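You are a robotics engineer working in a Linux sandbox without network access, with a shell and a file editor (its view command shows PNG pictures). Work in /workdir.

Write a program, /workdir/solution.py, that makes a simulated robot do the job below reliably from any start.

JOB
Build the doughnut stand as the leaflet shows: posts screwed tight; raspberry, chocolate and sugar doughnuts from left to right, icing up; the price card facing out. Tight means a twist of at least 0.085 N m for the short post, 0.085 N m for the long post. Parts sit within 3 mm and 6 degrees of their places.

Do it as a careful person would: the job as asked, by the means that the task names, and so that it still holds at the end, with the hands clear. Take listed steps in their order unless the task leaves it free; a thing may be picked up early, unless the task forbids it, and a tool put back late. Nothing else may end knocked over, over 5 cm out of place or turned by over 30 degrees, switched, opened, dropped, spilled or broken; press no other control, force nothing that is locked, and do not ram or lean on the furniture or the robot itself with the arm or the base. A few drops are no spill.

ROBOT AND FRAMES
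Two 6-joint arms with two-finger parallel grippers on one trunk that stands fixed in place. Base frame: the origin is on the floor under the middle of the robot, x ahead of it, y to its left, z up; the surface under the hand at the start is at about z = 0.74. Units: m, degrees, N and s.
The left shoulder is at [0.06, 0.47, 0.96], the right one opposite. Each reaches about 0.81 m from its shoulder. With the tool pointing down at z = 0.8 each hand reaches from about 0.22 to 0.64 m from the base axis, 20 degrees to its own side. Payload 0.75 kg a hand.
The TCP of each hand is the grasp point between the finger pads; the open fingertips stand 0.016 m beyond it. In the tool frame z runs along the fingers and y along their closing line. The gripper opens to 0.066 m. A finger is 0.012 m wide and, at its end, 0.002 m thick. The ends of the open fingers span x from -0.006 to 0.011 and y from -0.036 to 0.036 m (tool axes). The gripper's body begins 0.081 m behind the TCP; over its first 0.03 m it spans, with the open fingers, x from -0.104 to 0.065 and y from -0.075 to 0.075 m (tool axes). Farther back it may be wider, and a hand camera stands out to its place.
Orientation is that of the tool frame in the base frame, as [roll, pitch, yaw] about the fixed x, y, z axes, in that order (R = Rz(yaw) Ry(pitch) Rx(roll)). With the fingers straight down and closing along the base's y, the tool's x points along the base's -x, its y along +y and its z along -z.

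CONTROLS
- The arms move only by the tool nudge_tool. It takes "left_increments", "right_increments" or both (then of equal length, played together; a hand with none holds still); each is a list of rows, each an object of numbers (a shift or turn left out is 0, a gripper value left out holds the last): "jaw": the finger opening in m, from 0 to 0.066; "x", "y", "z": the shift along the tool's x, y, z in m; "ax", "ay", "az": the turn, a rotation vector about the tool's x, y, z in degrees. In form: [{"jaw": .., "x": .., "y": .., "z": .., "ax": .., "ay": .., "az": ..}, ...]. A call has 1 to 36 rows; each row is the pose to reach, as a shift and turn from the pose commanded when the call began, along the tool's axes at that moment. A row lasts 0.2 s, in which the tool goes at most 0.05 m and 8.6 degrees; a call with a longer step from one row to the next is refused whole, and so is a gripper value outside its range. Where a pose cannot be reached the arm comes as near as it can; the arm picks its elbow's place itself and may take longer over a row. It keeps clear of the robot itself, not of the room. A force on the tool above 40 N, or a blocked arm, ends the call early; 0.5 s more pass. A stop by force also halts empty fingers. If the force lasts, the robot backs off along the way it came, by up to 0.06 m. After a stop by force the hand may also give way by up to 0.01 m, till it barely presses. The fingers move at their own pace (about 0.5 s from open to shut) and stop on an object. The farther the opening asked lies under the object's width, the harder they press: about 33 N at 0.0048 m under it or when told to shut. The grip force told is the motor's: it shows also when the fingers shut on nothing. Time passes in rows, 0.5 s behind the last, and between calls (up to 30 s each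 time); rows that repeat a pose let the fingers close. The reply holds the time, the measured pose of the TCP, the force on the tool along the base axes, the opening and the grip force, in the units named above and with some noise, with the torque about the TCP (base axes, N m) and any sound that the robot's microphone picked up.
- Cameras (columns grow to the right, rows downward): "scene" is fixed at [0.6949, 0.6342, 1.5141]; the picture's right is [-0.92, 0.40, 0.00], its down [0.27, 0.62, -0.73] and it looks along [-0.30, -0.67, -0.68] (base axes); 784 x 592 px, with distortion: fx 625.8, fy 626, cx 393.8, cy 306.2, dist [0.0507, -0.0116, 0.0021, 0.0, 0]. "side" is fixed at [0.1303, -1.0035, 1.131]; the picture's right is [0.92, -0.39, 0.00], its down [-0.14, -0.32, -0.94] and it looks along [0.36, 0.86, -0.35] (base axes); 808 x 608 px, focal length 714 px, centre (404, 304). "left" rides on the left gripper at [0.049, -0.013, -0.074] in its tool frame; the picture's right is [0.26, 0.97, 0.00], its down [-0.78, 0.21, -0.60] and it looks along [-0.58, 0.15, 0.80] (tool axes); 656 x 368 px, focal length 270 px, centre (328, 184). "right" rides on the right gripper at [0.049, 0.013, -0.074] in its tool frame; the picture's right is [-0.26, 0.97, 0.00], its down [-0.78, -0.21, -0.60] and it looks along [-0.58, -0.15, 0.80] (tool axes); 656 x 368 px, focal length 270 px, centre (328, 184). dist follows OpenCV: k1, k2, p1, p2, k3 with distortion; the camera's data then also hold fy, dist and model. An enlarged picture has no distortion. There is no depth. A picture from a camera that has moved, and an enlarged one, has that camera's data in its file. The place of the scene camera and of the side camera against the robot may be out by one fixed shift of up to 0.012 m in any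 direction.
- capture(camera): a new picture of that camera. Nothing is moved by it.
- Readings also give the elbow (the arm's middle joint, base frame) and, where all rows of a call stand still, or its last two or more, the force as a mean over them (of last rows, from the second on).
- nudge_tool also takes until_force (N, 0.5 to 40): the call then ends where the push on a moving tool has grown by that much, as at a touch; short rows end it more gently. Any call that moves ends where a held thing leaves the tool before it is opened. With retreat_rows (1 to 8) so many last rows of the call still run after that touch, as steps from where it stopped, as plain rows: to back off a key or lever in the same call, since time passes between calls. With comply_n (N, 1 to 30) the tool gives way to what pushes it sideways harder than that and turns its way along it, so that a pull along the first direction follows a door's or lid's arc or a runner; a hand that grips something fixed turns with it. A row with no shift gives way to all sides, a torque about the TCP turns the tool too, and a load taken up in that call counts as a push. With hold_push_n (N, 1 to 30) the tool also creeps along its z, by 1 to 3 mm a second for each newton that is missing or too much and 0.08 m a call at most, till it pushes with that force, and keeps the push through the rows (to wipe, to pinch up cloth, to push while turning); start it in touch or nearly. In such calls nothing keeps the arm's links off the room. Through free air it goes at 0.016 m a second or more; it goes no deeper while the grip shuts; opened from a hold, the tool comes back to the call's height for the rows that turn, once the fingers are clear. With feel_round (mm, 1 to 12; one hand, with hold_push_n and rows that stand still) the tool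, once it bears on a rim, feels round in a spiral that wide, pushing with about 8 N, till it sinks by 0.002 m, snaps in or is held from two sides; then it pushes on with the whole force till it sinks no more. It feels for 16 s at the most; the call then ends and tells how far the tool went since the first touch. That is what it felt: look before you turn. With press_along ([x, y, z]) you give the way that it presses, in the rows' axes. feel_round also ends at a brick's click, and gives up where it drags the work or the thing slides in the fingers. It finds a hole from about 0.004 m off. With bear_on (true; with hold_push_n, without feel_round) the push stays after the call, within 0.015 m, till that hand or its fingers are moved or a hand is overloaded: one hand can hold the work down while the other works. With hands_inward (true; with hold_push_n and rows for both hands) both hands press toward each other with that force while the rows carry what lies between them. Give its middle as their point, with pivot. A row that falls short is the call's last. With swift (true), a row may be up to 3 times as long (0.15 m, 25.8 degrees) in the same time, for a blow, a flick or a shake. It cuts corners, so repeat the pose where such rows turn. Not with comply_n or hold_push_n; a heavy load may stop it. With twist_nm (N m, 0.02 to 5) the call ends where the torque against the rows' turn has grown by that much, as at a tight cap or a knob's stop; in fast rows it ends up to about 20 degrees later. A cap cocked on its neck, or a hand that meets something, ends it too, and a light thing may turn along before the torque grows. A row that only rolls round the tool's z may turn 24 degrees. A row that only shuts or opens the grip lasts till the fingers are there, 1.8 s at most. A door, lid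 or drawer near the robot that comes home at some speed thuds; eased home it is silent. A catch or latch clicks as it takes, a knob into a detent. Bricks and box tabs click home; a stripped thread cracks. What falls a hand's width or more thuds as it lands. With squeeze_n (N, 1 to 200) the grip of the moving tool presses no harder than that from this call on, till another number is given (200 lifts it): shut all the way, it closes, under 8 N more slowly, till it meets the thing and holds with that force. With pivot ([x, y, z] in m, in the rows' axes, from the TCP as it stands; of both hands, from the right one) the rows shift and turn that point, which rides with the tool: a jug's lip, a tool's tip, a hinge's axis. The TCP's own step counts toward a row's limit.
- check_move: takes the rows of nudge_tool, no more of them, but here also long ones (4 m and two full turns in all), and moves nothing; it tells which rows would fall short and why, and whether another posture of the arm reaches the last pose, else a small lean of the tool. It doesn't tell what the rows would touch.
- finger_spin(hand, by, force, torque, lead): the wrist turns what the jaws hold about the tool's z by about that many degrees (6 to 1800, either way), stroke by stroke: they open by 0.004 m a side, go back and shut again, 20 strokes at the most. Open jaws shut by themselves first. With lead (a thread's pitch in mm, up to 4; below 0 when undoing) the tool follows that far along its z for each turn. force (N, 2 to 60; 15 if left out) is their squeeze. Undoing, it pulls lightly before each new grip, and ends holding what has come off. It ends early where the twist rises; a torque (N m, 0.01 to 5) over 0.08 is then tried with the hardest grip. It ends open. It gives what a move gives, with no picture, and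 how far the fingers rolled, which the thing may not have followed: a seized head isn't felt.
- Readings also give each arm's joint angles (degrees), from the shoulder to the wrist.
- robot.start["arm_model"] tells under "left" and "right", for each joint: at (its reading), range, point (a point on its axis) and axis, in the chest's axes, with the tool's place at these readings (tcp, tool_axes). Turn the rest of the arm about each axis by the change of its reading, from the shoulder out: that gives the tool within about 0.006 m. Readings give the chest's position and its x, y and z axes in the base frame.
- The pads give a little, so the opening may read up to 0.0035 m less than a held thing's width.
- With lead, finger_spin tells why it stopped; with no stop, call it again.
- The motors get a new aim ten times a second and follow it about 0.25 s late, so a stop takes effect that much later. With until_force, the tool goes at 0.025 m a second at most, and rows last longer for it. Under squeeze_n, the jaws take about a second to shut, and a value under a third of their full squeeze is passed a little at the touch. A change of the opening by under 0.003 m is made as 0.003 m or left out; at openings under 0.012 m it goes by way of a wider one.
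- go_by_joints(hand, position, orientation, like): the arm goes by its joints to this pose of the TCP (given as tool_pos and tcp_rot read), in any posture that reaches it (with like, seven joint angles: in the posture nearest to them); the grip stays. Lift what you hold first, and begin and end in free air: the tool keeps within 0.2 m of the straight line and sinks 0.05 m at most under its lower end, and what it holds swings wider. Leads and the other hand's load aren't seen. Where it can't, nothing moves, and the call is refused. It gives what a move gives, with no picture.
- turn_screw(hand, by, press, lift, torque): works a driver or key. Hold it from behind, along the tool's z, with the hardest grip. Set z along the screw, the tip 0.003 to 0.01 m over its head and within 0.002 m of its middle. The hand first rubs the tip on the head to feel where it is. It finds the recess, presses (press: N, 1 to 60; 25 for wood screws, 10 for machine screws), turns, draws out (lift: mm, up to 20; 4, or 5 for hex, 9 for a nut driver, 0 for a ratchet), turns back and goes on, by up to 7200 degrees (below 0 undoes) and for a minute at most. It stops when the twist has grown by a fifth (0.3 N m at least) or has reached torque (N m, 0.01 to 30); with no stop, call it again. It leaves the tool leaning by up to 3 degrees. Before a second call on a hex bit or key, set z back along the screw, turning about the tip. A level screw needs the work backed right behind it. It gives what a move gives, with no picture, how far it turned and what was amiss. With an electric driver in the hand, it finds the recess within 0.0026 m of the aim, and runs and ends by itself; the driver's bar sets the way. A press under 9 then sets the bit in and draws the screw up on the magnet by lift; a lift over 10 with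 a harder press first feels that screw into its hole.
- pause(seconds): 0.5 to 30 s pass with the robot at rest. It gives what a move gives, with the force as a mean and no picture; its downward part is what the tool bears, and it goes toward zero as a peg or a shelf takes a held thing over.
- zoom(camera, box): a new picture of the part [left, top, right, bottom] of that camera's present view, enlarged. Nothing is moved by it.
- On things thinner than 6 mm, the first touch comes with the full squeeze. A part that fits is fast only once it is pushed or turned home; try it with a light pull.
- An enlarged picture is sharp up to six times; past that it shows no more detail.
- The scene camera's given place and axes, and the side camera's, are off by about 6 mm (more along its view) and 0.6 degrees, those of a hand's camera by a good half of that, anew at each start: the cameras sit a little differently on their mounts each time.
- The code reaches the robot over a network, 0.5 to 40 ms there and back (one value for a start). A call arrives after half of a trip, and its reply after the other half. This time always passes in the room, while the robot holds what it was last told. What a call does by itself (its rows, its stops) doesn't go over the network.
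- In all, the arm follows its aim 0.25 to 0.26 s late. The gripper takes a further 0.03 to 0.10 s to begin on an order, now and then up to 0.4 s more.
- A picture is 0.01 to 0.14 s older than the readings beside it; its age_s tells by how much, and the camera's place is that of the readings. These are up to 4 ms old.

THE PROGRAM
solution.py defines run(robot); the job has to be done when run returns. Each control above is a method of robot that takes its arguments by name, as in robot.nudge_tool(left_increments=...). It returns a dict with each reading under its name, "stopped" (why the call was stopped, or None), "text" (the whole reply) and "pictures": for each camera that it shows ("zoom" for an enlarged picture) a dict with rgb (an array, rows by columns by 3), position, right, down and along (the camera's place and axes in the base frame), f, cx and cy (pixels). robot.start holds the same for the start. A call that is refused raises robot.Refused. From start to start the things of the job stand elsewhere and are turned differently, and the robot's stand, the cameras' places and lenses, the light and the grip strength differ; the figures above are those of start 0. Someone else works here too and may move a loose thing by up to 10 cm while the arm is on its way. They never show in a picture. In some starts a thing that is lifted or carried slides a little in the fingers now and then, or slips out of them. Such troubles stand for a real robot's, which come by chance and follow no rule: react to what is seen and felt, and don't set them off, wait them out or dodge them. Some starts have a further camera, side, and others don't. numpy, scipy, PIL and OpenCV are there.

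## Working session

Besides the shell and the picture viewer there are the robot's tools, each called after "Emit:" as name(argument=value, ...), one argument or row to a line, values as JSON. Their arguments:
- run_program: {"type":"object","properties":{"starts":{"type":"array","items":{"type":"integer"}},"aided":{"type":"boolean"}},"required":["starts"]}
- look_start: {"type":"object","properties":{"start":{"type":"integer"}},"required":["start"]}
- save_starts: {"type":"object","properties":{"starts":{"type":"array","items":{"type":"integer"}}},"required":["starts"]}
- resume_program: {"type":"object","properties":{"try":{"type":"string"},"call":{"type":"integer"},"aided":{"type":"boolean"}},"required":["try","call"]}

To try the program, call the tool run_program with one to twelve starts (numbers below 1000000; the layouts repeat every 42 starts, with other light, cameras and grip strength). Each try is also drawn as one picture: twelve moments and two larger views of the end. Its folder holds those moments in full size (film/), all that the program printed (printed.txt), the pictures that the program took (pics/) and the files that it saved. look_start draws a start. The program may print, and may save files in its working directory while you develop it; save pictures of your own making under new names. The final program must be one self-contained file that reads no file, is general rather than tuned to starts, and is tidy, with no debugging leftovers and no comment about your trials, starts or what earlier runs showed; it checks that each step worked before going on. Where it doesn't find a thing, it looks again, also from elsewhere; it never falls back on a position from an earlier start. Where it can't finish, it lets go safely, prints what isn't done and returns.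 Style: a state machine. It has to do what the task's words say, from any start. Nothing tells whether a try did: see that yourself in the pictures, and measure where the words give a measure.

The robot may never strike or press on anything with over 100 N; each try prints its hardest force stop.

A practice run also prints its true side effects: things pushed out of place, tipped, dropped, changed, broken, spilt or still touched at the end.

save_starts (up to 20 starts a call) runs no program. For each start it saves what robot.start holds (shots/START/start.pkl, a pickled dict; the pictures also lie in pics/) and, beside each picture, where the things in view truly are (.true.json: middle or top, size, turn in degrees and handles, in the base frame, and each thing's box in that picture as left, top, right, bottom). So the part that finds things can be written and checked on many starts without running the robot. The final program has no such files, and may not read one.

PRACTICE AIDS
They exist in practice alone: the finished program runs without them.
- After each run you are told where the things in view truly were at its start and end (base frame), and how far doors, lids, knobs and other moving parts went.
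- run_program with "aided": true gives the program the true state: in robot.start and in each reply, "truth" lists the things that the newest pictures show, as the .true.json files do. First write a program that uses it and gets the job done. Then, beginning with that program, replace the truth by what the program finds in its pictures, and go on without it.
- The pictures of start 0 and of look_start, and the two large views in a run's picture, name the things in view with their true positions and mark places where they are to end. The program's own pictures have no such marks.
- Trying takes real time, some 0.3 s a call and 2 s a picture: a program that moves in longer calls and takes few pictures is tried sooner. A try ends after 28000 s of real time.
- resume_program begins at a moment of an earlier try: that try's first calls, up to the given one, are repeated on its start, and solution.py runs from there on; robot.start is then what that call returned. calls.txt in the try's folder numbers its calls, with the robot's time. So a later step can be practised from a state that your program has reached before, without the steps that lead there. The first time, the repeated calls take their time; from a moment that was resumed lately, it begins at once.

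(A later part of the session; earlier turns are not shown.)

```bash
cd /workdir && cat src/40_view.py src/45_atlas.py src/50_stand.py
```

```text
# ---------------------------------------------------------------- pictures
TABLE_TINT = np.array([-0.16, -0.08])   # log(red / green) and log(blue / green) of the table in white light


def picture_pose(picture):
    u, _, v = np.linalg.svd(np.array([picture["right"], picture["down"], picture["along"]], float).T)
    return pose(picture["position"], u @ v)


def ramp(values, zero, one):
    return np.clip((values - zero) / (one - zero), 0.0, 1.0)


class View:
    """A picture without distortion, with its camera's pose and a colour class for each pixel."""

    def __init__(self, picture, arm=None):
        self.rgb = np.asarray(picture["rgb"])
        self.focal = picture["f"]
        self.centre = np.array([picture["cx"], picture["cy"]]) - 0.5
        self.read_pose = picture_pose(picture)
        self.arm = arm
        if arm:
            self.q, self.opening = arm.q.copy(), arm.opening
        self.smooth = cv2.GaussianBlur(self.rgb.astype(np.float32), (0, 0), 0.8)
        self.open = self.beside_fingers() if arm else np.ones(self.rgb.shape[:2], np.float32)
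        self.classify()

    def pose_with(self, errors):
        creep = inverse(self.arm.forward(self.q)) @ self.read_pose
        return self.arm.tool_at(self.q, errors) @ creep @ from_twist(errors[9:])

    @property
    def pose(self):
        return self.pose_with(self.arm.errors) if self.arm else self.read_pose

    def project(self, points, camera=None):
        local = apply(inverse(self.pose if camera is None else camera), points)
        return local[..., :2] / np.maximum(local[..., 2:], 1e-3) * self.focal + self.centre

    def on_plane(self, pixels, height):
        """Where the rays through these pixels meet a level plane."""
        camera = self.pose
        flat = (np.asarray(pixels, float) - self.centre) / self.focal
        rays = np.concatenate([flat, np.ones(flat.shape[:-1] + (1,))], -1) @ camera[:3, :3].T
        return camera[:3, 3] + rays * (height - camera[2, 3]) / np.minimum(rays[..., 2:], -1e-3)

    def sample(self, image, pixels):
        pixels = np.clip(pixels, -1e4, 1e4).astype(np.float32)
        return cv2.remap(image, pixels[..., 0], pixels[..., 1], cv2.INTER_LINEAR)

    def sight_of(self, points):
        """The pixels of a grid of points, and a weight for each: near, steep and unhidden counts most."""
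        camera = self.pose
        pixels, rays = self.project(points, camera), points - camera[:3, 3]
        distance = np.linalg.norm(rays, axis=-1)
        weight = self.sample(self.open, pixels) * ramp(-rays[..., 2] / distance, 0.35, 0.9) / (distance + 0.1) ** 2
        return pixels.astype(np.float32), weight.astype(np.float32)

    def beside_fingers(self):
        mask = np.ones(self.rgb.shape[:2], np.uint8)
        for side in (-1, 1):
            for near, far in zip(FINGER, FINGER[1:]):
                corners = finger_section(near, side, self.opening) + finger_section(far, side, self.opening)
                pixels = self.project(corners, self.arm.mount())
                cv2.fillConvexPoly(mask, cv2.convexHull(np.clip(pixels, -2e4, 2e4).astype(np.int32)), 0)
        margin = int(self.focal * (0.015 if self.arm.errors.any() else 0.06))
        return cv2.erode(mask, np.ones((2 * margin + 1,) * 2, np.uint8)).astype(np.float32)

    def classify(self):
        """Rates every pixel, after taking out the colour cast that the table shows."""
        logs = np.log(self.smooth + 4.0)
        tint = np.stack([logs[..., 0] - logs[..., 1], logs[..., 2] - logs[..., 1]], -1)
        greenish = ((tint.sum(-1) < -0.13) & (np.abs(tint[..., 0] - tint[..., 1] + 0.05) < 0.33) & (tint[..., 0] < 0.04)
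                    & (self.smooth[..., 1] > 60) & (self.open > 0))
        known = self.arm.table_tint if self.arm else None
        if greenish.mean() > (0.25 if known is not None else 0.02):
            known = np.r_[np.median(tint[greenish], axis=0), np.median(self.smooth[..., 1][greenish])]
        elif known is None:
            known = np.r_[TABLE_TINT, 130.0]
        if self.arm:
            self.arm.table_tint = known
        self.red, self.blue = np.moveaxis((tint - known[:2] + TABLE_TINT).astype(np.float32), -1, 0)
        self.light = self.smooth[..., 1] / np.float32(known[2])
        green, warmth = -(self.red + self.blue) / 2, self.red - self.blue
        self.table = (ramp(green, 0.045, 0.075) * ramp(warmth, 0.14, 0.08) * ramp(warmth, -0.38, -0.30)
                      * ramp(self.light, 0.25, 0.35))
        self.tray = ramp(warmth, -0.33, -0.43) * ramp(self.light, 0.15, 0.25)
        self.ground = np.maximum(self.table, self.tray)
        self.white = ramp(np.abs(green), 0.07, 0.045) * ramp(np.abs(warmth), 0.2, 0.13) * ramp(self.light, 0.6, 0.8)
        self.warm = ramp(warmth, 0.10, 0.18) * ramp(self.red, -0.04, 0.01)
        self.brass = ramp(self.blue, -0.65, -0.85) * ramp(self.red + 0.4 * self.blue, 0.05, -0.05)
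        self.dark = ramp(self.light, 0.72, 0.55) * (1 - self.ground) * ramp(warmth, 0.25, 0.15)
        self.crimson = ramp(self.red, 0.5, 0.8) * ramp(self.blue, -0.15, 0.0) * ramp(self.red + np.log(self.light + 0.01), -0.4, -0.1)


def outline(view, camera, shape, count):
    """Points on the outline of a convex shape, their pixels and the outward normals there."""
    pixels = view.project(shape, camera)
    hull = cv2.convexHull(pixels.astype(np.float32), returnPoints=False)[:, 0]
    after = np.roll(hull, -1)
    edges = pixels[after] - pixels[hull]
    lengths = np.linalg.norm(edges, axis=1) + 1e-9
    ends = np.cumsum(lengths)
    stations = (np.arange(count) + 0.5) / count * ends[-1]
    index = np.searchsorted(ends, stations)
    part = (1 - (ends[index] - stations) / lengths[index])[:, None]
    points = shape[hull[index]] * (1 - part) + shape[after[index]] * part
    normals = edges[index][:, ::-1] * (1, -1) / lengths[index, None]
    placed = view.project(points, camera)
    outward = np.sign(np.sum(normals * (placed - pixels[hull].mean(0)), axis=1))
    return points, placed, normals * outward[:, None]


def find_edges(view, pixels, normals, reach, inside, outside):
    """Seeks along each normal the step from inside to outside; gives its pixel and whether it is there."""
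    band = int(np.clip(view.focal / 45, 6, 14))
    steps = np.arange(-reach - band - 2, reach + band + 2.1, 0.5)
    lines = pixels[:, None] + steps[None, :, None] * normals[:, None]
    within = ndimage.uniform_filter1d(view.sample(inside, lines), band, axis=1)
    without = ndimage.uniform_filter1d(view.sample(outside, lines), band, axis=1)
    shift = band // 2 + 2
    score = np.roll(within, shift, axis=1) * np.roll(without, -shift, axis=1)
    slope = np.linalg.norm(np.gradient(view.sample(view.smooth, lines), axis=1), axis=2)
    slope *= view.sample(view.open, lines) > 0.99
    rating = ramp(score, 0.3, 0.7) * slope * (np.abs(steps) <= reach) * (1 - 0.3 * np.abs(steps) / reach)
    best = np.clip(rating.argmax(1), 1, len(steps) - 2)
    each = np.arange(len(pixels))
    before, peak, after = (slope[each, best + k] for k in (-1, 0, 1))
    fine = np.clip(0.5 * (before - after) / np.minimum(before - 2 * peak + after, -1e-3), -1, 1)
    return pixels + (steps[best] + 0.5 * fine)[:, None] * normals, rating[each, best] > 1.0


def fit_shape(views, shape, guess, spread, rate, reaches, frame=None, count=120, keep=None):
    """Fits a convex shape's pose to its outlines in the views.

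    spread: how far the pose may leave the guess, along and about its own axes (m, degrees).
    rate: gives a view's ratings of the inside and the outside. reaches: search widths (m), wide to narrow.
    frame: gives a view's camera pose in the frame of the fit; the base frame if left out.
    Returns the pose and the share of the outline in view that agrees with it.
    """
    spread, state, support = np.asarray(spread, float), np.zeros(6), 0.0
    cameras = [view.pose if frame is None else frame(view) for view in views]
    ratings = [rate(view) for view in views]
    for reach in reaches:
        placed, found, in_view = guess @ from_twist(state * spread), [], 0
        for view, camera, (inside, outside) in zip(views, cameras, ratings):
            points, pixels, normals = outline(view, inverse(placed) @ camera, shape, count)
            pixel_size = np.linalg.norm(apply(placed, points.mean(0)) - camera[:3, 3]) / view.focal
            hits, good = find_edges(view, pixels, normals, np.clip(reach / pixel_size, 2, 150), inside, outside)
            wanted = view.sample(view.open, pixels[None])[0] > 0.99
            if keep is not None:
                wanted &= keep(points)
            good &= wanted
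            in_view += wanted.sum()
            found.append((view, camera, points[good], hits[good], normals[good] * pixel_size))
        if sum(len(entry[2]) for entry in found) < 10:
            return guess, 0.0
        noise = max(reach / 6, 0.0003)

        def misses(x):
            moved = guess @ from_twist(x * spread)
            return np.concatenate([np.sum((view.project(apply(moved, points), camera) - hits) * scale, axis=1)
                                   for view, camera, points, hits, scale in found])

        def residuals(x):
            scaled = misses(x) / noise
            return np.r_[np.sign(scaled) * np.sqrt(np.log1p(scaled ** 2)), x]

        state = least_squares(residuals, state, method="lm", diff_step=None, max_nfev=120).x
        support = np.sum(np.abs(misses(state)) < max(reach / 2, 0.0008)) / max(in_view, count / 3)
    return guess @ from_twist(state * spread), support


# ---------------------------------------------------------------- the table seen from above
CELL = 0.004
MAP_X, MAP_Y = np.arange(0.12, 0.96, CELL), np.arange(-0.80, 0.80, CELL)
MAP = np.stack(np.meshgrid(MAP_X, MAP_Y, indexing="ij"), -1)


class Atlas:
    """Views laid over one another on a map of the table."""

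    def __init__(self, views):
        self.views, self.layouts = views, {}

    def layout(self, height):
        """For each view the pixels of the map's cells at this height, and how well it sees them."""
        if height not in self.layouts:
            points = np.concatenate([MAP, np.full(MAP.shape[:2] + (1,), height)], -1)
            self.layouts[height] = [view.sight_of(points) for view in self.views]
        return self.layouts[height]

    def coverage(self, height):
        return sum(weight for _, weight in self.layout(height))

    def layer(self, rating, height):
        """The mean of one of the views' ratings, for things at this height."""
        total = sum(view.sample(getattr(view, rating), pixels) * weight
                    for view, (pixels, weight) in zip(self.views, self.layout(height)))
        return total / (self.coverage(height) + 1e-3)

    def nearest(self, place, count):
        """The views that see this place best."""
        weights = [view.sight_of(np.reshape(place, (1, 1, 3)))[1].sum() for view in self.views]
        return [self.views[k] for k in np.argsort(weights)[::-1][:count]]

    def seen_through(self, point):
        """How many views show the bare table or tray behind this point."""
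        return sum(view.sample(view.ground * view.open, view.project(point[None])[None])[0, 0] for view in self.views)


def kernel_grid(half):
    axis = np.arange(-round(half / CELL), round(half / CELL) + 1) * CELL
    return np.stack(np.meshgrid(axis, axis, indexing="ij"), -1)


def box_kernel(size, yaw, half=0.17, offset=(0.0, 0.0)):
    local = kernel_grid(half) @ rot_z(yaw)[:2, :2] - offset
    return np.all(np.abs(local) <= np.asarray(size)[:2] / 2, axis=-1).astype(np.float32)


def border_kernel(size, yaw, half=0.17):
    return box_kernel(size[:2] + 0.05, yaw, half) - box_kernel(size[:2] + 0.016, yaw, half)


def ring_kernel(inner, outer):
    radius = np.linalg.norm(kernel_grid(outer + CELL), axis=-1)
    return (ramp(radius, inner - CELL / 2, inner + CELL / 2) * ramp(radius, outer + CELL / 2, outer - CELL / 2)).astype(np.float32)


def correlate(layer, kernel):
    return cv2.filter2D(layer.astype(np.float32), -1, kernel / kernel.sum(), borderType=cv2.BORDER_CONSTANT)


def peak_of(score):
    index = np.unravel_index(score.argmax(), score.shape)
    return MAP[index], score[index]


def at_place(layer, places):
    cells = np.rint((np.asarray(places)[..., :2] - MAP[0, 0]) / CELL).astype(int)
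    return layer[np.clip(cells[..., 0], 0, len(MAP_X) - 1), np.clip(cells[..., 1], 0, len(MAP_Y) - 1)]


def spot_slab(atlas):
    """Rough pose of the white slab with its brass slot, and a score of the match."""
    white = np.maximum(atlas.layer("white", MARBLE), atlas.layer("brass", MARBLE))
    ground, brass = atlas.layer("ground", MARBLE), atlas.layer("brass", MARBLE + BRASS[2])
    best = (None, 0.0)
    for yaw in range(0, 180, 5):
        shape = (correlate(white - 2 * ground, box_kernel(SLAB, yaw))
                 + 0.5 * correlate(ground - white, border_kernel(SLAB, yaw)))
        for turn in (yaw, yaw - 180):
            slot = correlate(brass, box_kernel(BRASS[:2] + 0.016, turn, 0.09, SLOT[:2]))
            place, score = peak_of(shape * ramp(slot, 0.02, 0.15) + 0.3 * slot)
            if score > best[1]:
                best = (pose(np.r_[place, MARBLE], rot_z(turn)), score)
    return best


def spot_block(atlas, size, inside, allowed):
    """Pose on the table of a block of this size whose top has the given rating, and a score of the match."""
    ground, best = atlas.layer("ground", TABLE + size[2]), (None, 0.0)
    for yaw in range(-180, 0, 4):
        half = size[0] / 2 + 0.04
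        score = correlate(inside, box_kernel(size, yaw, half)) * correlate(ground, border_kernel(size, yaw, half))
        place, score = peak_of(score * allowed)
        if score > best[1]:
            best = (pose(np.r_[place, TABLE], rot_z(yaw)), score)
    return best


def spot_leaflet(atlas):
    """The middle of the leaflet's foot, with x pointing behind it."""
    paper, table = 1 - atlas.layer("ground", TABLE), atlas.layer("table", TABLE)
    size, best = np.array([0.09, LEAFLET[0] - 0.01]), (None, -1.0)
    for yaw in range(-21, 22, 3):
        behind = correlate(paper, box_kernel(size, yaw, 0.26, (size[0] / 2, 0.0)))
        ahead = correlate(table, box_kernel((0.016, size[1]), yaw, 0.26, (-0.008, 0.0)))
        beside = sum(correlate(table, box_kernel((0.02, 0.02), yaw, 0.26, (0.01, side * (size[1] / 2 + 0.012))))
                     for side in (-1, 1))
        place, score = peak_of(behind ** 2 * (ahead + 0.2 * beside) * (np.abs(MAP[..., 1]) < 0.4) * (MAP[..., 0] < 0.84))
        if score > best[1]:
            best = (pose(np.r_[place, TABLE], rot_z(yaw)), score)
    return best[0]


def largest_patch(layer):
    """The places of the largest connected part of a layer."""
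    labels, count = ndimage.label(layer > 0.5)
    return MAP[labels == 1 + np.argmax(np.bincount(labels.ravel())[1:])] if count else MAP[:0, 0]


def spot_tray(atlas):
    places = largest_patch(atlas.layer("tray", TRAY))
    if len(places) < 200:
        raise Setback("the tray is not in sight")
    centre, size, yaw = cv2.minAreaRect(places.astype(np.float32))
    return prism(centre, (TABLE + TRAY) / 2, np.array(size) / 2 + CELL / 2, yaw=yaw)


def table_margins(atlas):
    """For each cell of the map, how far it lies inside the table's edges."""
    places = largest_patch(ndimage.grey_closing(atlas.layer("ground", TABLE), 3))
    cells = np.rint((places - MAP[0, 0]) / CELL).astype(np.int32)[:, ::-1]
    top = cv2.fillConvexPoly(np.zeros(MAP.shape[:2], np.uint8), cv2.convexHull(cells), 1)
    return CELL * (ndimage.distance_transform_edt(top) - ndimage.distance_transform_edt(1 - top))


def spot_round_things(atlas, allowed, floor=TRAY - 0.002, backdrop="ground"):
    """Discs and doughnuts on a floor of the given rating, as (kind, place, score)."""
    middle, low = floor + 0.015, floor + 0.006
    body, beside = ring_kernel(0.013, 0.025), ring_kernel(0.033, 0.041)
    bare = atlas.layer(backdrop, middle)
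    light, crimson, warm = (correlate(atlas.layer(rating, middle + 0.004), body)
                            for rating in ("light", "crimson", "warm"))
    rings = correlate(1 - bare, body) ** 2 * (0.3 + 0.7 * correlate(bare, beside)) * ramp(warm + crimson, 0.3, 0.5)
    discs = (correlate(atlas.layer("dark", low), ring_kernel(0.005, 0.025))
             * (0.3 + 0.7 * correlate(atlas.layer(backdrop, low), beside)))
    score, found = np.maximum(rings, discs) * allowed * (atlas.coverage(middle) > 0.5), []
    while score.max() > 0.5:
        place, peak = peak_of(score)
        kind = "disc" if at_place(discs - rings, place) > 0 else flavour_of(at_place(light, place), at_place(crimson, place))
        found.append((kind, place, peak))
        score[flat_distance(MAP, place) < 0.045] = 0.0
    return found


def flavour_of(light, crimson):
    return "raspberry" if crimson > 0.08 else "sugar" if light > 0.95 else "chocolate"


# ---------------------------------------------------------------- the marble base, and calibration on it
EDGE_ROUNDING = 0.0006
SLAB_SHAPE = block(np.r_[-SLAB[:2] / 2, -SLAB[2]] + EDGE_ROUNDING, np.r_[SLAB[:2] / 2, 0.0] - EDGE_ROUNDING)
VEIN_CELL = 0.0005
VEIN_GRID = np.stack(np.meshgrid(np.arange(-0.145, 0.145, VEIN_CELL), np.arange(-0.075, 0.075, VEIN_CELL), [0.0],
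                                 indexing="ij"), -1)[:, :, 0]


def rate_slab(view):
    return view.white, view.ground


def vein_image(view, camera):
    """The marble's top as seen from above: its veins, and where it is in plain sight."""
    pixels = view.project(VEIN_GRID, camera)
    grey = np.log(view.sample(view.rgb.mean(2, dtype=np.float32), pixels) + 20.0)
    clear = (view.sample(view.white * view.open, pixels) > 0.5).astype(np.uint8)
    clear = cv2.morphologyEx(clear, cv2.MORPH_CLOSE, np.ones((5, 5), np.uint8)) > 0
    clear &= np.all(np.abs(VEIN_GRID[..., :2]) < SLAB[:2] / 2 - 0.003, axis=-1)
    for stud in STUDS:
        slant = (stud - camera[:3, 3])[:2] * STUD_HEIGHT / max(camera[2, 3] - STUD_HEIGHT, 0.02)
        clear &= flat_distance(VEIN_GRID, stud[:2] + slant / 2) > np.linalg.norm(slant) / 2 + 0.005
    weight = clear.astype(np.float32)
    level = cv2.GaussianBlur(grey * weight, (0, 0), 8) / (cv2.GaussianBlur(weight, (0, 0), 8) + 1e-4)
    return (cv2.GaussianBlur(grey, (0, 0), 1) - level) * weight, weight


def match_veins(view, camera, veins, reach):
    """Points of the marble and their pixels, by matching patches of its veins."""
    image, weight = (np.pad(layer, reach) for layer in vein_image(view, camera))
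    half, points, seen = 16, [], []
    for i in range(half + 20, veins.shape[0] - half - 20, half):
        for j in range(half + 20, veins.shape[1] - half - 20, half):
            patch = veins[i - half:i + half + 1, j - half:j + half + 1]
            window = np.s_[i - half:i + half + 1 + 2 * reach, j - half:j + half + 1 + 2 * reach]
            if np.isnan(patch).any() or patch.std() < 0.02 or weight[window].sum() < 0.95 * patch.size:
                continue
            match = cv2.matchTemplate(image[window], patch, cv2.TM_CCOEFF_NORMED)
            a, b = np.unravel_index(match.argmax(), match.shape)
            if match[a, b] < 0.75 or not (0 < a < 2 * reach and 0 < b < 2 * reach):
                continue
            near = match[a - 1:a + 2, b - 1:b + 2]
            mixed = (near[2, 2] + near[0, 0] - near[0, 2] - near[2, 0]) / 4
            curve = [[near[0, 1] - 2 * near[1, 1] + near[2, 1], mixed], [mixed, near[1, 0] - 2 * near[1, 1] + near[1, 2]]]
            if np.linalg.eigvalsh(curve)[1] > -0.004:
                continue
            fine = np.linalg.solve(curve, [(near[0, 1] - near[2, 1]) / 2, (near[1, 0] - near[1, 2]) / 2])
            points.append(VEIN_GRID[i, j])
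            seen.append(VEIN_GRID[i, j] + np.r_[np.array([a, b]) - reach + np.clip(fine, -1, 1), 0.0] * VEIN_CELL)
    return np.array(points), view.project(np.reshape(seen, (-1, 3)), camera)


def fit_veins(view, guess, veins, spread, reaches=(16, 4)):
    """The slab's pose that makes its veins fit the view, and the number of patches that agree."""
    spread, state, camera, agreeing = np.asarray(spread, float), np.zeros(6), view.pose, 0
    for reach in reaches:
        points, pixels = match_veins(view, inverse(guess @ from_twist(state * spread)) @ camera, veins, reach)
        if len(points) < 6:
            return guess, 0

        def residuals(x, noise):
            placed = apply(guess @ from_twist(x * spread), points)
            scaled = (view.project(placed, camera) - pixels).ravel() / noise
            return np.r_[np.sign(scaled) * np.sqrt(np.log1p(scaled ** 2)), x]

        fine = 0.3 * view.focal / 270
        for noise in (0.5 * reach * fine, fine):
            fit = least_squares(residuals, state, args=(noise,), method="lm", max_nfev=150)
            state = fit.x
        agreeing = int(np.sum(np.abs(fit.fun[:-6]).reshape(-1, 2).max(1) < 1.5))
    return guess @ from_twist(state * spread), agreeing


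def fingertip_edges(views):
    """Points along the two fingertips, and the pixels and normals of their edges in the views."""
    sample = views[0]
    brightest = np.max([view.smooth.mean(2) for view in views], axis=0)
    mount = sample.arm.mount()
    points, hits, normals = [], [], []
    for side in (-1, 1):
        tips = np.array([[x, side * WIDE_OPEN / 2, FINGERTIP[2]] for x in np.linspace(-0.001, 0.004, 5)])
        pixels = sample.project(tips, mount)
        along = (pixels[-1] - pixels[0]) / np.linalg.norm(pixels[-1] - pixels[0])
        normal = np.array([along[1], -along[0]]) * side
        steps = np.arange(-30, 30.1, 0.5)
        profile = sample.sample(brightest, pixels[:, None] + steps[None, :, None] * normal).mean(0)
        rise = np.gradient(profile)
        top = int(np.clip(rise.argmax(), 3, len(steps) - 4))
        edge = np.average(steps[top - 3:top + 4], weights=np.maximum(rise[top - 3:top + 4], 1e-6))
        points.append(tips[2])
        hits.append(pixels[2] + edge * normal)
        normals.append(normal)
    return np.array(points), np.array(hits), np.array(normals)


ERROR_SPREAD = np.array([1.0, 1.0, 1.0, 3.0, 3.0, 3.0, 0.1, 0.15, 0.3, 0.004, 0.004, 0.006, 0.4, 0.4, 0.4])
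SIGHTING_NOISE = np.array([0.00025, 0.00025, 0.0005, 0.12, 0.12, 0.06])


def calibrate(arms, sightings, stands, tips):
    """Fits the arms' errors and the slab's poses to the sightings (view, camera on the slab, pose number)."""
    def unpack(x):
        errors = {arm: x[15 * k:15 * k + 15] * ERROR_SPREAD for k, arm in enumerate(arms)}
        moves = x[15 * len(arms):].reshape(-1, 3) * (0.05, 0.05, 10.0)
        return errors, [stand @ pose((dx, dy, 0.0), rot_z(turn)) for stand, (dx, dy, turn) in zip(stands, moves)]

    def residuals(x):
        errors, slabs = unpack(x)
        parts = [x]
        for view, camera, number in sightings:
            miss = to_twist(inverse(slabs[number]) @ view.pose_with(errors[view.arm]) @ inverse(camera))
            scaled = miss / SIGHTING_NOISE
            parts.append(scaled / (1 + scaled @ scaled / 40) ** 0.25)
        for view, (points, hits, normals) in tips:
            placed = view.project(points, view.arm.mount(errors[view.arm]))
            parts.append(np.sum((placed - hits) * normals, axis=1) / 0.7)
        return np.concatenate(parts)

    start = np.r_[np.concatenate([arm.errors / ERROR_SPREAD for arm in arms]), np.zeros(3 * len(stands))]
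    fit = least_squares(residuals, start, method="lm", max_nfev=40 * len(start))
    errors, slabs = unpack(fit.x)
    for arm in arms:
        arm.errors = errors[arm]
    return slabs, np.sqrt(np.mean(fit.fun[len(start):] ** 2))
```

```bash
cd /workdir && cat src/55_calib.py src/58_things.py src/60_bench.py
```

```text
def calibration_poses(arm, stand, obstacles, count):
    """Views of the slab that tell most about the arm's errors, in a short order."""
    random, points, choices = np.random.default_rng(0), hand_points(WIDE_OPEN), []
    bearing, corners = heading(stand[:3, 3] - arm.shoulder), apply(stand, SLAB_SHAPE)
    for _ in range(6000):
        rotation = (tool_rotation(bearing + random.uniform(-70, 70), random.uniform(-15, 50))
                    @ rot_z(random.uniform(-160, 160)))
        tool = tool_seeing(arm, stand[:3, 3], random.uniform(0.21, 0.36), rotation, random.uniform(70, 130))
        camera = tool @ arm.mount()
        q = arm.joints_for(tool)
        if q is None or q[4] < 20 or q[2] < 30:
            continue
        sight = camera[:3, 3] - stand[:3, 3]
        local = apply(inverse(camera), corners)
        if (lean(sight / np.linalg.norm(sight)) < 50 and np.min(local[:, 1] / local[:, 2]) > -0.80
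                and clearance(apply(tool, points), obstacles) > 0.03):
            choices.append(q)
        if len(choices) == 200:
            break
    slopes = []
    for q in choices:
        back = inverse(arm.tool_at(q) @ arm.mount()) @ stand
        moves = [inverse(stand) @ arm.tool_at(q, errors) @ arm.mount(errors) @ back
                 for errors in arm.errors + 0.1 * np.diag(ERROR_SPREAD)]
        own = np.array([to_twist(move) for move in moves]).T / 0.1
        slopes.append(np.hstack([own, np.diag((0.01, 0.01, 0, 0, 0, 2.0))[:, [0, 1, 5]]]) / SIGHTING_NOISE[:, None])
    known, chosen = np.eye(18), []
    while len(chosen) < min(count, len(choices)):
        gains = [np.linalg.slogdet(known + slope.T @ slope)[1] * (k not in chosen) for k, slope in enumerate(slopes)]
        chosen.append(int(np.argmax(gains)))
        known += slopes[chosen[-1]].T @ slopes[chosen[-1]]
    left, order = [choices[k] for k in chosen], [arm.q]
    while left:
        order.append(left.pop(int(np.argmin([np.abs(q - order[-1]).max() for q in left]))))
    return order[1:]


class Stand:
    """The marble base: where it is, what its veins look like, and the sightings that calibrate the arms."""

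    def __init__(self, arms):
        self.arms, self.poses, self.veins = arms, [], None
        self.sightings, self.tips, self.pose = [], {}, None

    def place(self, local):
        return apply(self.pose, local)

    def locate(self, view, guess):
        """The slab's pose as this view alone shows it, or None."""
        for attempt in range(2):
            start = spot_slab(Atlas([view]))[0] if attempt else guess
            if start is None:
                return None
            found, support = fit_shape([view], SLAB_SHAPE, start, (0.03, 0.03, 0.02, 5, 5, 8), rate_slab,
                                       (0.035, 0.015, 0.006, 0.003, 0.002), count=200)
            if self.veins is None and support > 0.75 and abs(wrap(heading(found[:, 0]) - heading(guess[:, 0]))) < 30:
                return found
            if self.veins is not None and support > 0.4:
                found, agreeing = fit_veins(view, found, self.veins, (0.01, 0.01, 0.01, 3, 3, 3), (8, 3))
                if agreeing >= 25:
                    return found
        return None

    def track(self, view):
        """The slab's pose as it shows from here, which takes out what is left of the arm's errors."""
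        found, agreeing = fit_veins(view, self.pose, self.veins, (0.004, 0.004, 0.001, 0.01, 0.01, 0.4))
        if agreeing < 8:
            raise Setback("the base is not where it was")
        return found

    def learn_veins(self, views, cameras):
        """Merges the views into one picture of the veins; returns the cameras, now placed by it."""
        for _ in range(2):
            images = [vein_image(view, camera) for view, camera in zip(views, cameras)]
            weight = sum(weight for _, weight in images)
            veins = sum(image for image, _ in images) / np.maximum(weight, 1)
            self.veins = np.where(weight > 0, veins, np.nan).astype(np.float32)
            cameras = [inverse(fit_veins(view, view.pose @ inverse(camera), self.veins, (0.01, 0.01, 0.01, 3, 3, 3),
                                         (5,))[0]) @ view.pose for view, camera in zip(views, cameras)]
        return cameras

    def calibrate_on(self, views, guess, moved=True):
        """Adds views of the slab where it now lies, and fits the arms and its pose anew."""
        seen = [(view, self.locate(view, guess)) for view in views]
        cameras = [inverse(found) @ view.pose for view, found in seen if found is not None]
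        views = [view for view, found in seen if found is not None]
        if len(views) < 0.6 * len(seen):
            raise Setback("the base does not show where it was expected")
        if self.veins is None:
            cameras = self.learn_veins(views, cameras)
        arm = views[0].arm
        if arm not in self.tips:
            self.tips[arm] = (views[0], fingertip_edges(views))
        poses = self.poses + [guess] * moved
        sightings = self.sightings + [(view, camera, len(poses) - 1) for view, camera in zip(views, cameras)]
        poses, misfit = calibrate(list(self.tips), sightings, poses, self.tips.values())
        self.sightings, self.poses, self.pose = sightings, poses, poses[-1]
        return misfit


# ---------------------------------------------------------------- the loose parts
def post_shape(length):
    """The wooden part of a post, above its brass ferrule."""
    dome = [(POST_RADIUS * np.cos(a), length + POST_RADIUS * (np.sin(a) - 1)) for a in np.radians([0, 20, 40, 60, 80])]
    return lathe([(POST_RADIUS, FERRULE)] + dome, 32)


def rate_disc(view):
    return 1 - np.maximum(view.ground, ramp(view.light, 0.8, 1.1)), 1 - view.dark


def rate_ring(view):
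    backdrop = np.maximum(view.ground, view.white)
    return 1 - view.ground, np.maximum(backdrop, view.dark)


def rate_post(view):
    return view.warm * (1 - view.brass) * ramp(view.light, 0.25, 0.4), np.ones_like(view.warm)


def rate_card(view):
    body = ramp(view.light, 0.95, 0.75) * (1 - view.ground) * ramp(view.red - view.blue, 0.25, 0.15)
    width = int(view.focal / 40) | 1
    return cv2.morphologyEx(body, cv2.MORPH_CLOSE, np.ones((width, width), np.uint8)), 1 - body


def rate_rack(view):
    return view.warm, view.ground


# A disc's wall mirrors the ground, so that only its top face has an outline to go by.
DISC_SHAPE = lathe([(DISC_RADIUS, DISC_HEIGHT - 0.0008), (DISC_RADIUS - 0.0008, DISC_HEIGHT)])
RING_SHAPE = lathe([(RING_RADIUS + 0.0095 * (np.cos(a) - 1), RING_HEIGHT / 2 * (1 + np.sin(a)))
                    for a in np.radians(np.arange(-90, 91, 15))])
CARD_SHAPE = block(np.r_[-CARD[:2] / 2, 0.0], np.r_[CARD[:2] / 2, CARD[2]])
RACK_SHAPE = block(np.r_[-RACK[:2] / 2, 0.002], np.r_[RACK[:2] / 2, RACK[2]])
# For each kind of part: its shape, its rating, its radius and height, its width in the grip, the squeeze it takes.
KINDS = {"disc": (DISC_SHAPE, rate_disc, DISC_RADIUS, DISC_HEIGHT, (0.053, 0.061), 200),
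         "card": (CARD_SHAPE, rate_card, CARD[1] / 2, CARD[2], (0.001, 0.005), 200)}
KINDS.update({name: (RING_SHAPE, rate_ring, RING_RADIUS, RING_HEIGHT, (0.044, 0.060), 3.0) for name in FLAVOURS})
KINDS.update({name: (post_shape(length), rate_post, POST_RADIUS, length, (0.011, 0.016), 200)
              for name, length in POST_LENGTHS.items()})
PAD = 0.008 * UP    # where the pads hold a post or the card, in the tool frame


class Thing:
    """A part, with its origin in the middle of its foot."""

    def __init__(self, kind, frame):
        self.kind, self.pose, self.moves = kind, frame, 0
        self.shape, self.rate, self.radius, self.height, self.grip_range, self.squeeze = KINDS[kind]

    @property
    def place(self):
        return self.pose[:3, 3]

    @property
    def is_round(self):
        return self.kind == "disc" or self.kind in FLAVOURS

    @property
    def open_jaw(self):
        return WIDE_OPEN if self.is_round else 0.036

    @property
    def release_jaw(self):
        return WIDE_OPEN if self.is_round else 2 * self.radius + 0.012

    def obstacle(self):
        half = (CARD[0] / 2 if self.kind == "card" else 0.0, 0.0)
        height = POST_LENGTHS["long post"] if self.kind in POSTS else self.height
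        return prism(self.place, self.place[2] + height, half, self.radius, heading(self.pose[:3, 0]))

    def grip_pose(self, rotation):
        """The tool pose with this rotation at which the pads lie on the part."""
        if self.is_round:
            depth, gap = (0.004, 0.002) if self.kind == "disc" else (0.007, 0.003)
            tilt = np.radians(lean(rotation[:, 2]))
            pad, height = FINGERTIP - depth * UP, gap + depth * np.cos(tilt) + 0.0055 * np.sin(tilt)
        else:
            pad, height = PAD, self.height - (0.008 if self.kind == "card" else 0.012)
        return pose(apply(self.pose, height * UP) - rotation @ pad, rotation)

    def hull_points(self):
        """A few points all over the part, in its own frame."""
        if self.kind == "card":
            return block(CARD_SHAPE.min(0), CARD_SHAPE.max(0), 0.02)
        return lathe([(self.radius, z) for z in np.linspace(0, self.height, int(self.height / 0.02) + 2)], 10)

    def fit(self, views, guess, spread, reaches, **options):
        return fit_shape(views, self.shape, guess, spread, self.rate, reaches, **options)

    def fit_held(self, view, held):
        """The part's pose in the tool frame and its support; between the pads it can only slide and swing."""
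        shape, swings = apply(held, self.shape) - PAD, (0,)
        if self.kind in FLAVOURS:
            middle = shape.mean(0)
            shape = middle + (shape - middle) * (1.025, (view.opening + 0.0025) / (2 * RING_RADIUS), 1.0)
            spread = (0.0015, 0.0002, 0.0005, 0.1, 0.3, 0.01)
        elif self.kind == "disc":
            spread = (0.003, 0.001, 0.002, 1.5, 3.0, 0.01)
        elif self.kind == "card":
            spread, swings = (0.002, 0.0002, 0.001, 0.3, 3.0, 0.3), (0, 6, -6, 12, -12, 20, -20)
        else:
            spread, swings = (0.002, 0.0005, 0.001, 1.0, 4.0, 1.0), (0, 6, -6, 12, -12, 18, -18, 26, -26, 34, -34)
        best, best_support = held, 0.0
        for swing in swings:
            found, support = fit_shape([view], shape, pose(PAD, rot_y(swing)), spread, self.rate, (0.006, 0.002, 0.001),
                                       frame=lambda _: view.arm.mount())
            if support > best_support + 0.03:
                best, best_support = found @ pose(-PAD) @ held, support
            if best_support > 0.9:
                break
        return best, best_support


# ---------------------------------------------------------------- what is known of the table
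SURVEY_SPOTS = ((0.33, 0.55), (0.50, 0.58), (0.66, 0.52), (0.68, 0.28), (0.50, 0.32), (0.33, 0.28),
                (0.33, 0.02), (0.50, 0.04), (0.66, 0.02))
BLANKET = prism((0.5, 0.0), 0.875, (2.0, 2.0))              # covers all that stands on the table, but the leaflet
FAR_SIDE = prism((1.11, 0.0), 1.05, (0.5, 1.0), slope=0.3)  # covers the leaflet, wherever it stands


def box_on_table(frame, size):
    return prism(frame[:3, 3], TABLE + size[2], size[:2] / 2, yaw=heading(frame[:3, 0]))


def footprint_gap(places, obstacle):
    """The level distance from places to an obstacle's foot."""
    points = np.concatenate([places[..., :2], np.full(places.shape[:-1] + (1,), TABLE - 1.0)], -1)
    return clearance(points[..., None, :], [np.r_[obstacle[:8], 0.0]])


class Bench:
    """The table with all that is on it, and how far the stand is built."""

    def __init__(self, arms):
        self.stand, self.things = Stand(arms), []
        self.rack = self.holder = self.leaflet = self.tray = self.margins = None
        self.racked = None                          # the kind of post in each of the rack's holes
        self.card_in_holder = True
        self.built = [[], [], []]                   # the kinds of the parts on each stud, from the bottom up
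        self.turns = [0.0, 0.0, 0.0]                # how far each post has been turned
        self.twists = [0.0, 0.0, 0.0]               # the twist that each post was felt to withstand
        self.card_in_slot = False

    def stack_top(self, stud):
        """The height at which the next doughnut comes to lie on this stud."""
        return MARBLE + DISC_HEIGHT + RING_HEIGHT * sum(kind in FLAVOURS for kind in self.built[stud])

    def fixtures(self):
        behind = apply(self.leaflet, (0.1, 0.0, 0.0))
        leaflet = prism(behind, TABLE + LEAFLET[1], (0.1, LEAFLET[0] / 2), yaw=heading(self.leaflet[:3, 0]),
                        slope=LEAFLET_LEAN)
        return [leaflet, box_on_table(self.rack, RACK), box_on_table(self.holder, HOLDER + 0.008 * UP), self.tray]

    def stand_obstacles(self):
        yaw = heading(self.stand.pose[:3, 0])
        parts = [prism(self.stand.pose[:3, 3], MARBLE, SLAB[:2] / 2, yaw=yaw),
                 prism(self.stand.place(SLOT), MARBLE + (SLOT_FLOOR + CARD[2] if self.card_in_slot else BRASS[2]),
                       BRASS[:2] / 2, yaw=yaw)]
        for stud, kinds in enumerate(self.built):
            place = self.stand.place(STUDS[stud])
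            height = DISC_HEIGHT + POST_LENGTHS[POSTS[stud]] + 0.002 if len(kinds) > 1 else STUD_HEIGHT
            parts.append(prism(place, MARBLE + height, radius=POST_RADIUS if len(kinds) > 1 else 0.003))
            if kinds:
                parts.append(prism(place, self.stack_top(stud), radius=RING_RADIUS))
        return parts

    def obstacles(self, but=None, under=None):
        """All that stands on the table, but one thing and what lies under the given place."""
        if self.holder is None:
            return [BLANKET, FAR_SIDE]
        parts = self.fixtures() + self.stand_obstacles() + [thing.obstacle() for thing in self.things if thing is not but]
        return [part for part in parts if under is None or part[2] > under[2] + 0.002 or footprint_gap(under, part) > -0.002]

    def floor_at(self, place):
        """The height of what a round part rests on here; half way at the tray's edge."""
        if footprint_gap(np.asarray(place), self.stand_obstacles()[0]) < 0:
            return MARBLE
        return TABLE + (TRAY - TABLE) * ramp(footprint_gap(np.asarray(place), self.tray), 0.024, -0.004)

    def loose(self, kind):
        return [thing for thing in self.things if thing.kind == kind]

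    def rings_wanted(self, stud):
        return RING_COUNTS[stud] - self.built[stud].count(FLAVOURS[stud])

    def take(self, thing):
        """Notes that a part has left its place."""
        self.things.remove(thing)
        if thing.kind == "card":
            self.card_in_holder = False
        elif thing.kind in POSTS:
            self.racked[int(np.argmin([flat_distance(apply(self.rack, (x, 0.0, 0.0)), thing.place) for x in RACK_HOLES]))] = None

    def read(self, atlas):
        """Finds the fixtures and the loose parts anew."""
        if self.tray is None:
            self.leaflet, self.margins = spot_leaflet(atlas), table_margins(atlas)
        self.tray = spot_tray(atlas)
        slab = self.stand_obstacles()[0]
        allowed = (self.margins > 0) & (footprint_gap(MAP, slab) > 0.01) & (apply(inverse(self.leaflet), np.dstack(
            [MAP, np.zeros(MAP.shape[:2])]))[..., 0] < 0.2)
        self.read_rack(atlas, allowed)
        allowed &= footprint_gap(MAP, box_on_table(self.rack, RACK)) > 0.012
        sightings = spot_round_things(atlas, allowed)
        self.read_holder(atlas, allowed, [place for _, place, score in sightings if score > 0.8])
        holder = box_on_table(self.holder, HOLDER)
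        self.things = [Thing(kind, pose(np.r_[place, self.floor_at(place)])) for kind, place, _ in sightings
                       if footprint_gap(place, holder) > 0.012]
        self.things += [Thing(kind, self.rack @ pose((x, 0.0, RACK_FLOOR)))
                        for kind, x in zip(self.racked, RACK_HOLES) if kind]
        if self.card_in_holder:
            self.things.append(Thing("card", self.holder @ pose((0.0, 0.0, HOLDER_FLOOR))))

    def read_rack(self, atlas, allowed):
        guess, score = spot_block(atlas, RACK, atlas.layer("warm", TABLE + RACK[2]), allowed)
        if score < 0.55:
            raise Setback("the rack of posts is not in sight")
        if self.rack is not None and guess[:3, 0] @ self.rack[:3, 0] < 0:
            guess = guess @ pose(rotation=rot_z(180))
        self.rack = fit_shape(atlas.nearest(guess[:3, 3], 6), RACK_SHAPE, guess, (0.01, 0.01, 0.0002, 0.01, 0.01, 4),
                              rate_rack, (0.012, 0.005, 0.003))[0]
        if self.racked is None:
            above = RACK_FLOOR + np.mean(list(POST_LENGTHS.values()))
            tallest = np.argmin([atlas.seen_through(apply(self.rack, (x, 0.0, above))) for x in RACK_HOLES])
            self.racked = ["long post" if hole == tallest else "short post" for hole in range(3)]

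    def read_holder(self, atlas, allowed, taken):
        for place in taken:
            allowed = allowed & (flat_distance(MAP, place) > 0.045)
        height = TABLE + HOLDER[2]
        wood = np.maximum(atlas.layer("warm", height), 0.8 * (1 - atlas.layer("ground", height)))
        self.holder, score = spot_block(atlas, HOLDER, wood, allowed)
        if score < 0.55:
            raise Setback("the card's holder is not in sight")
```

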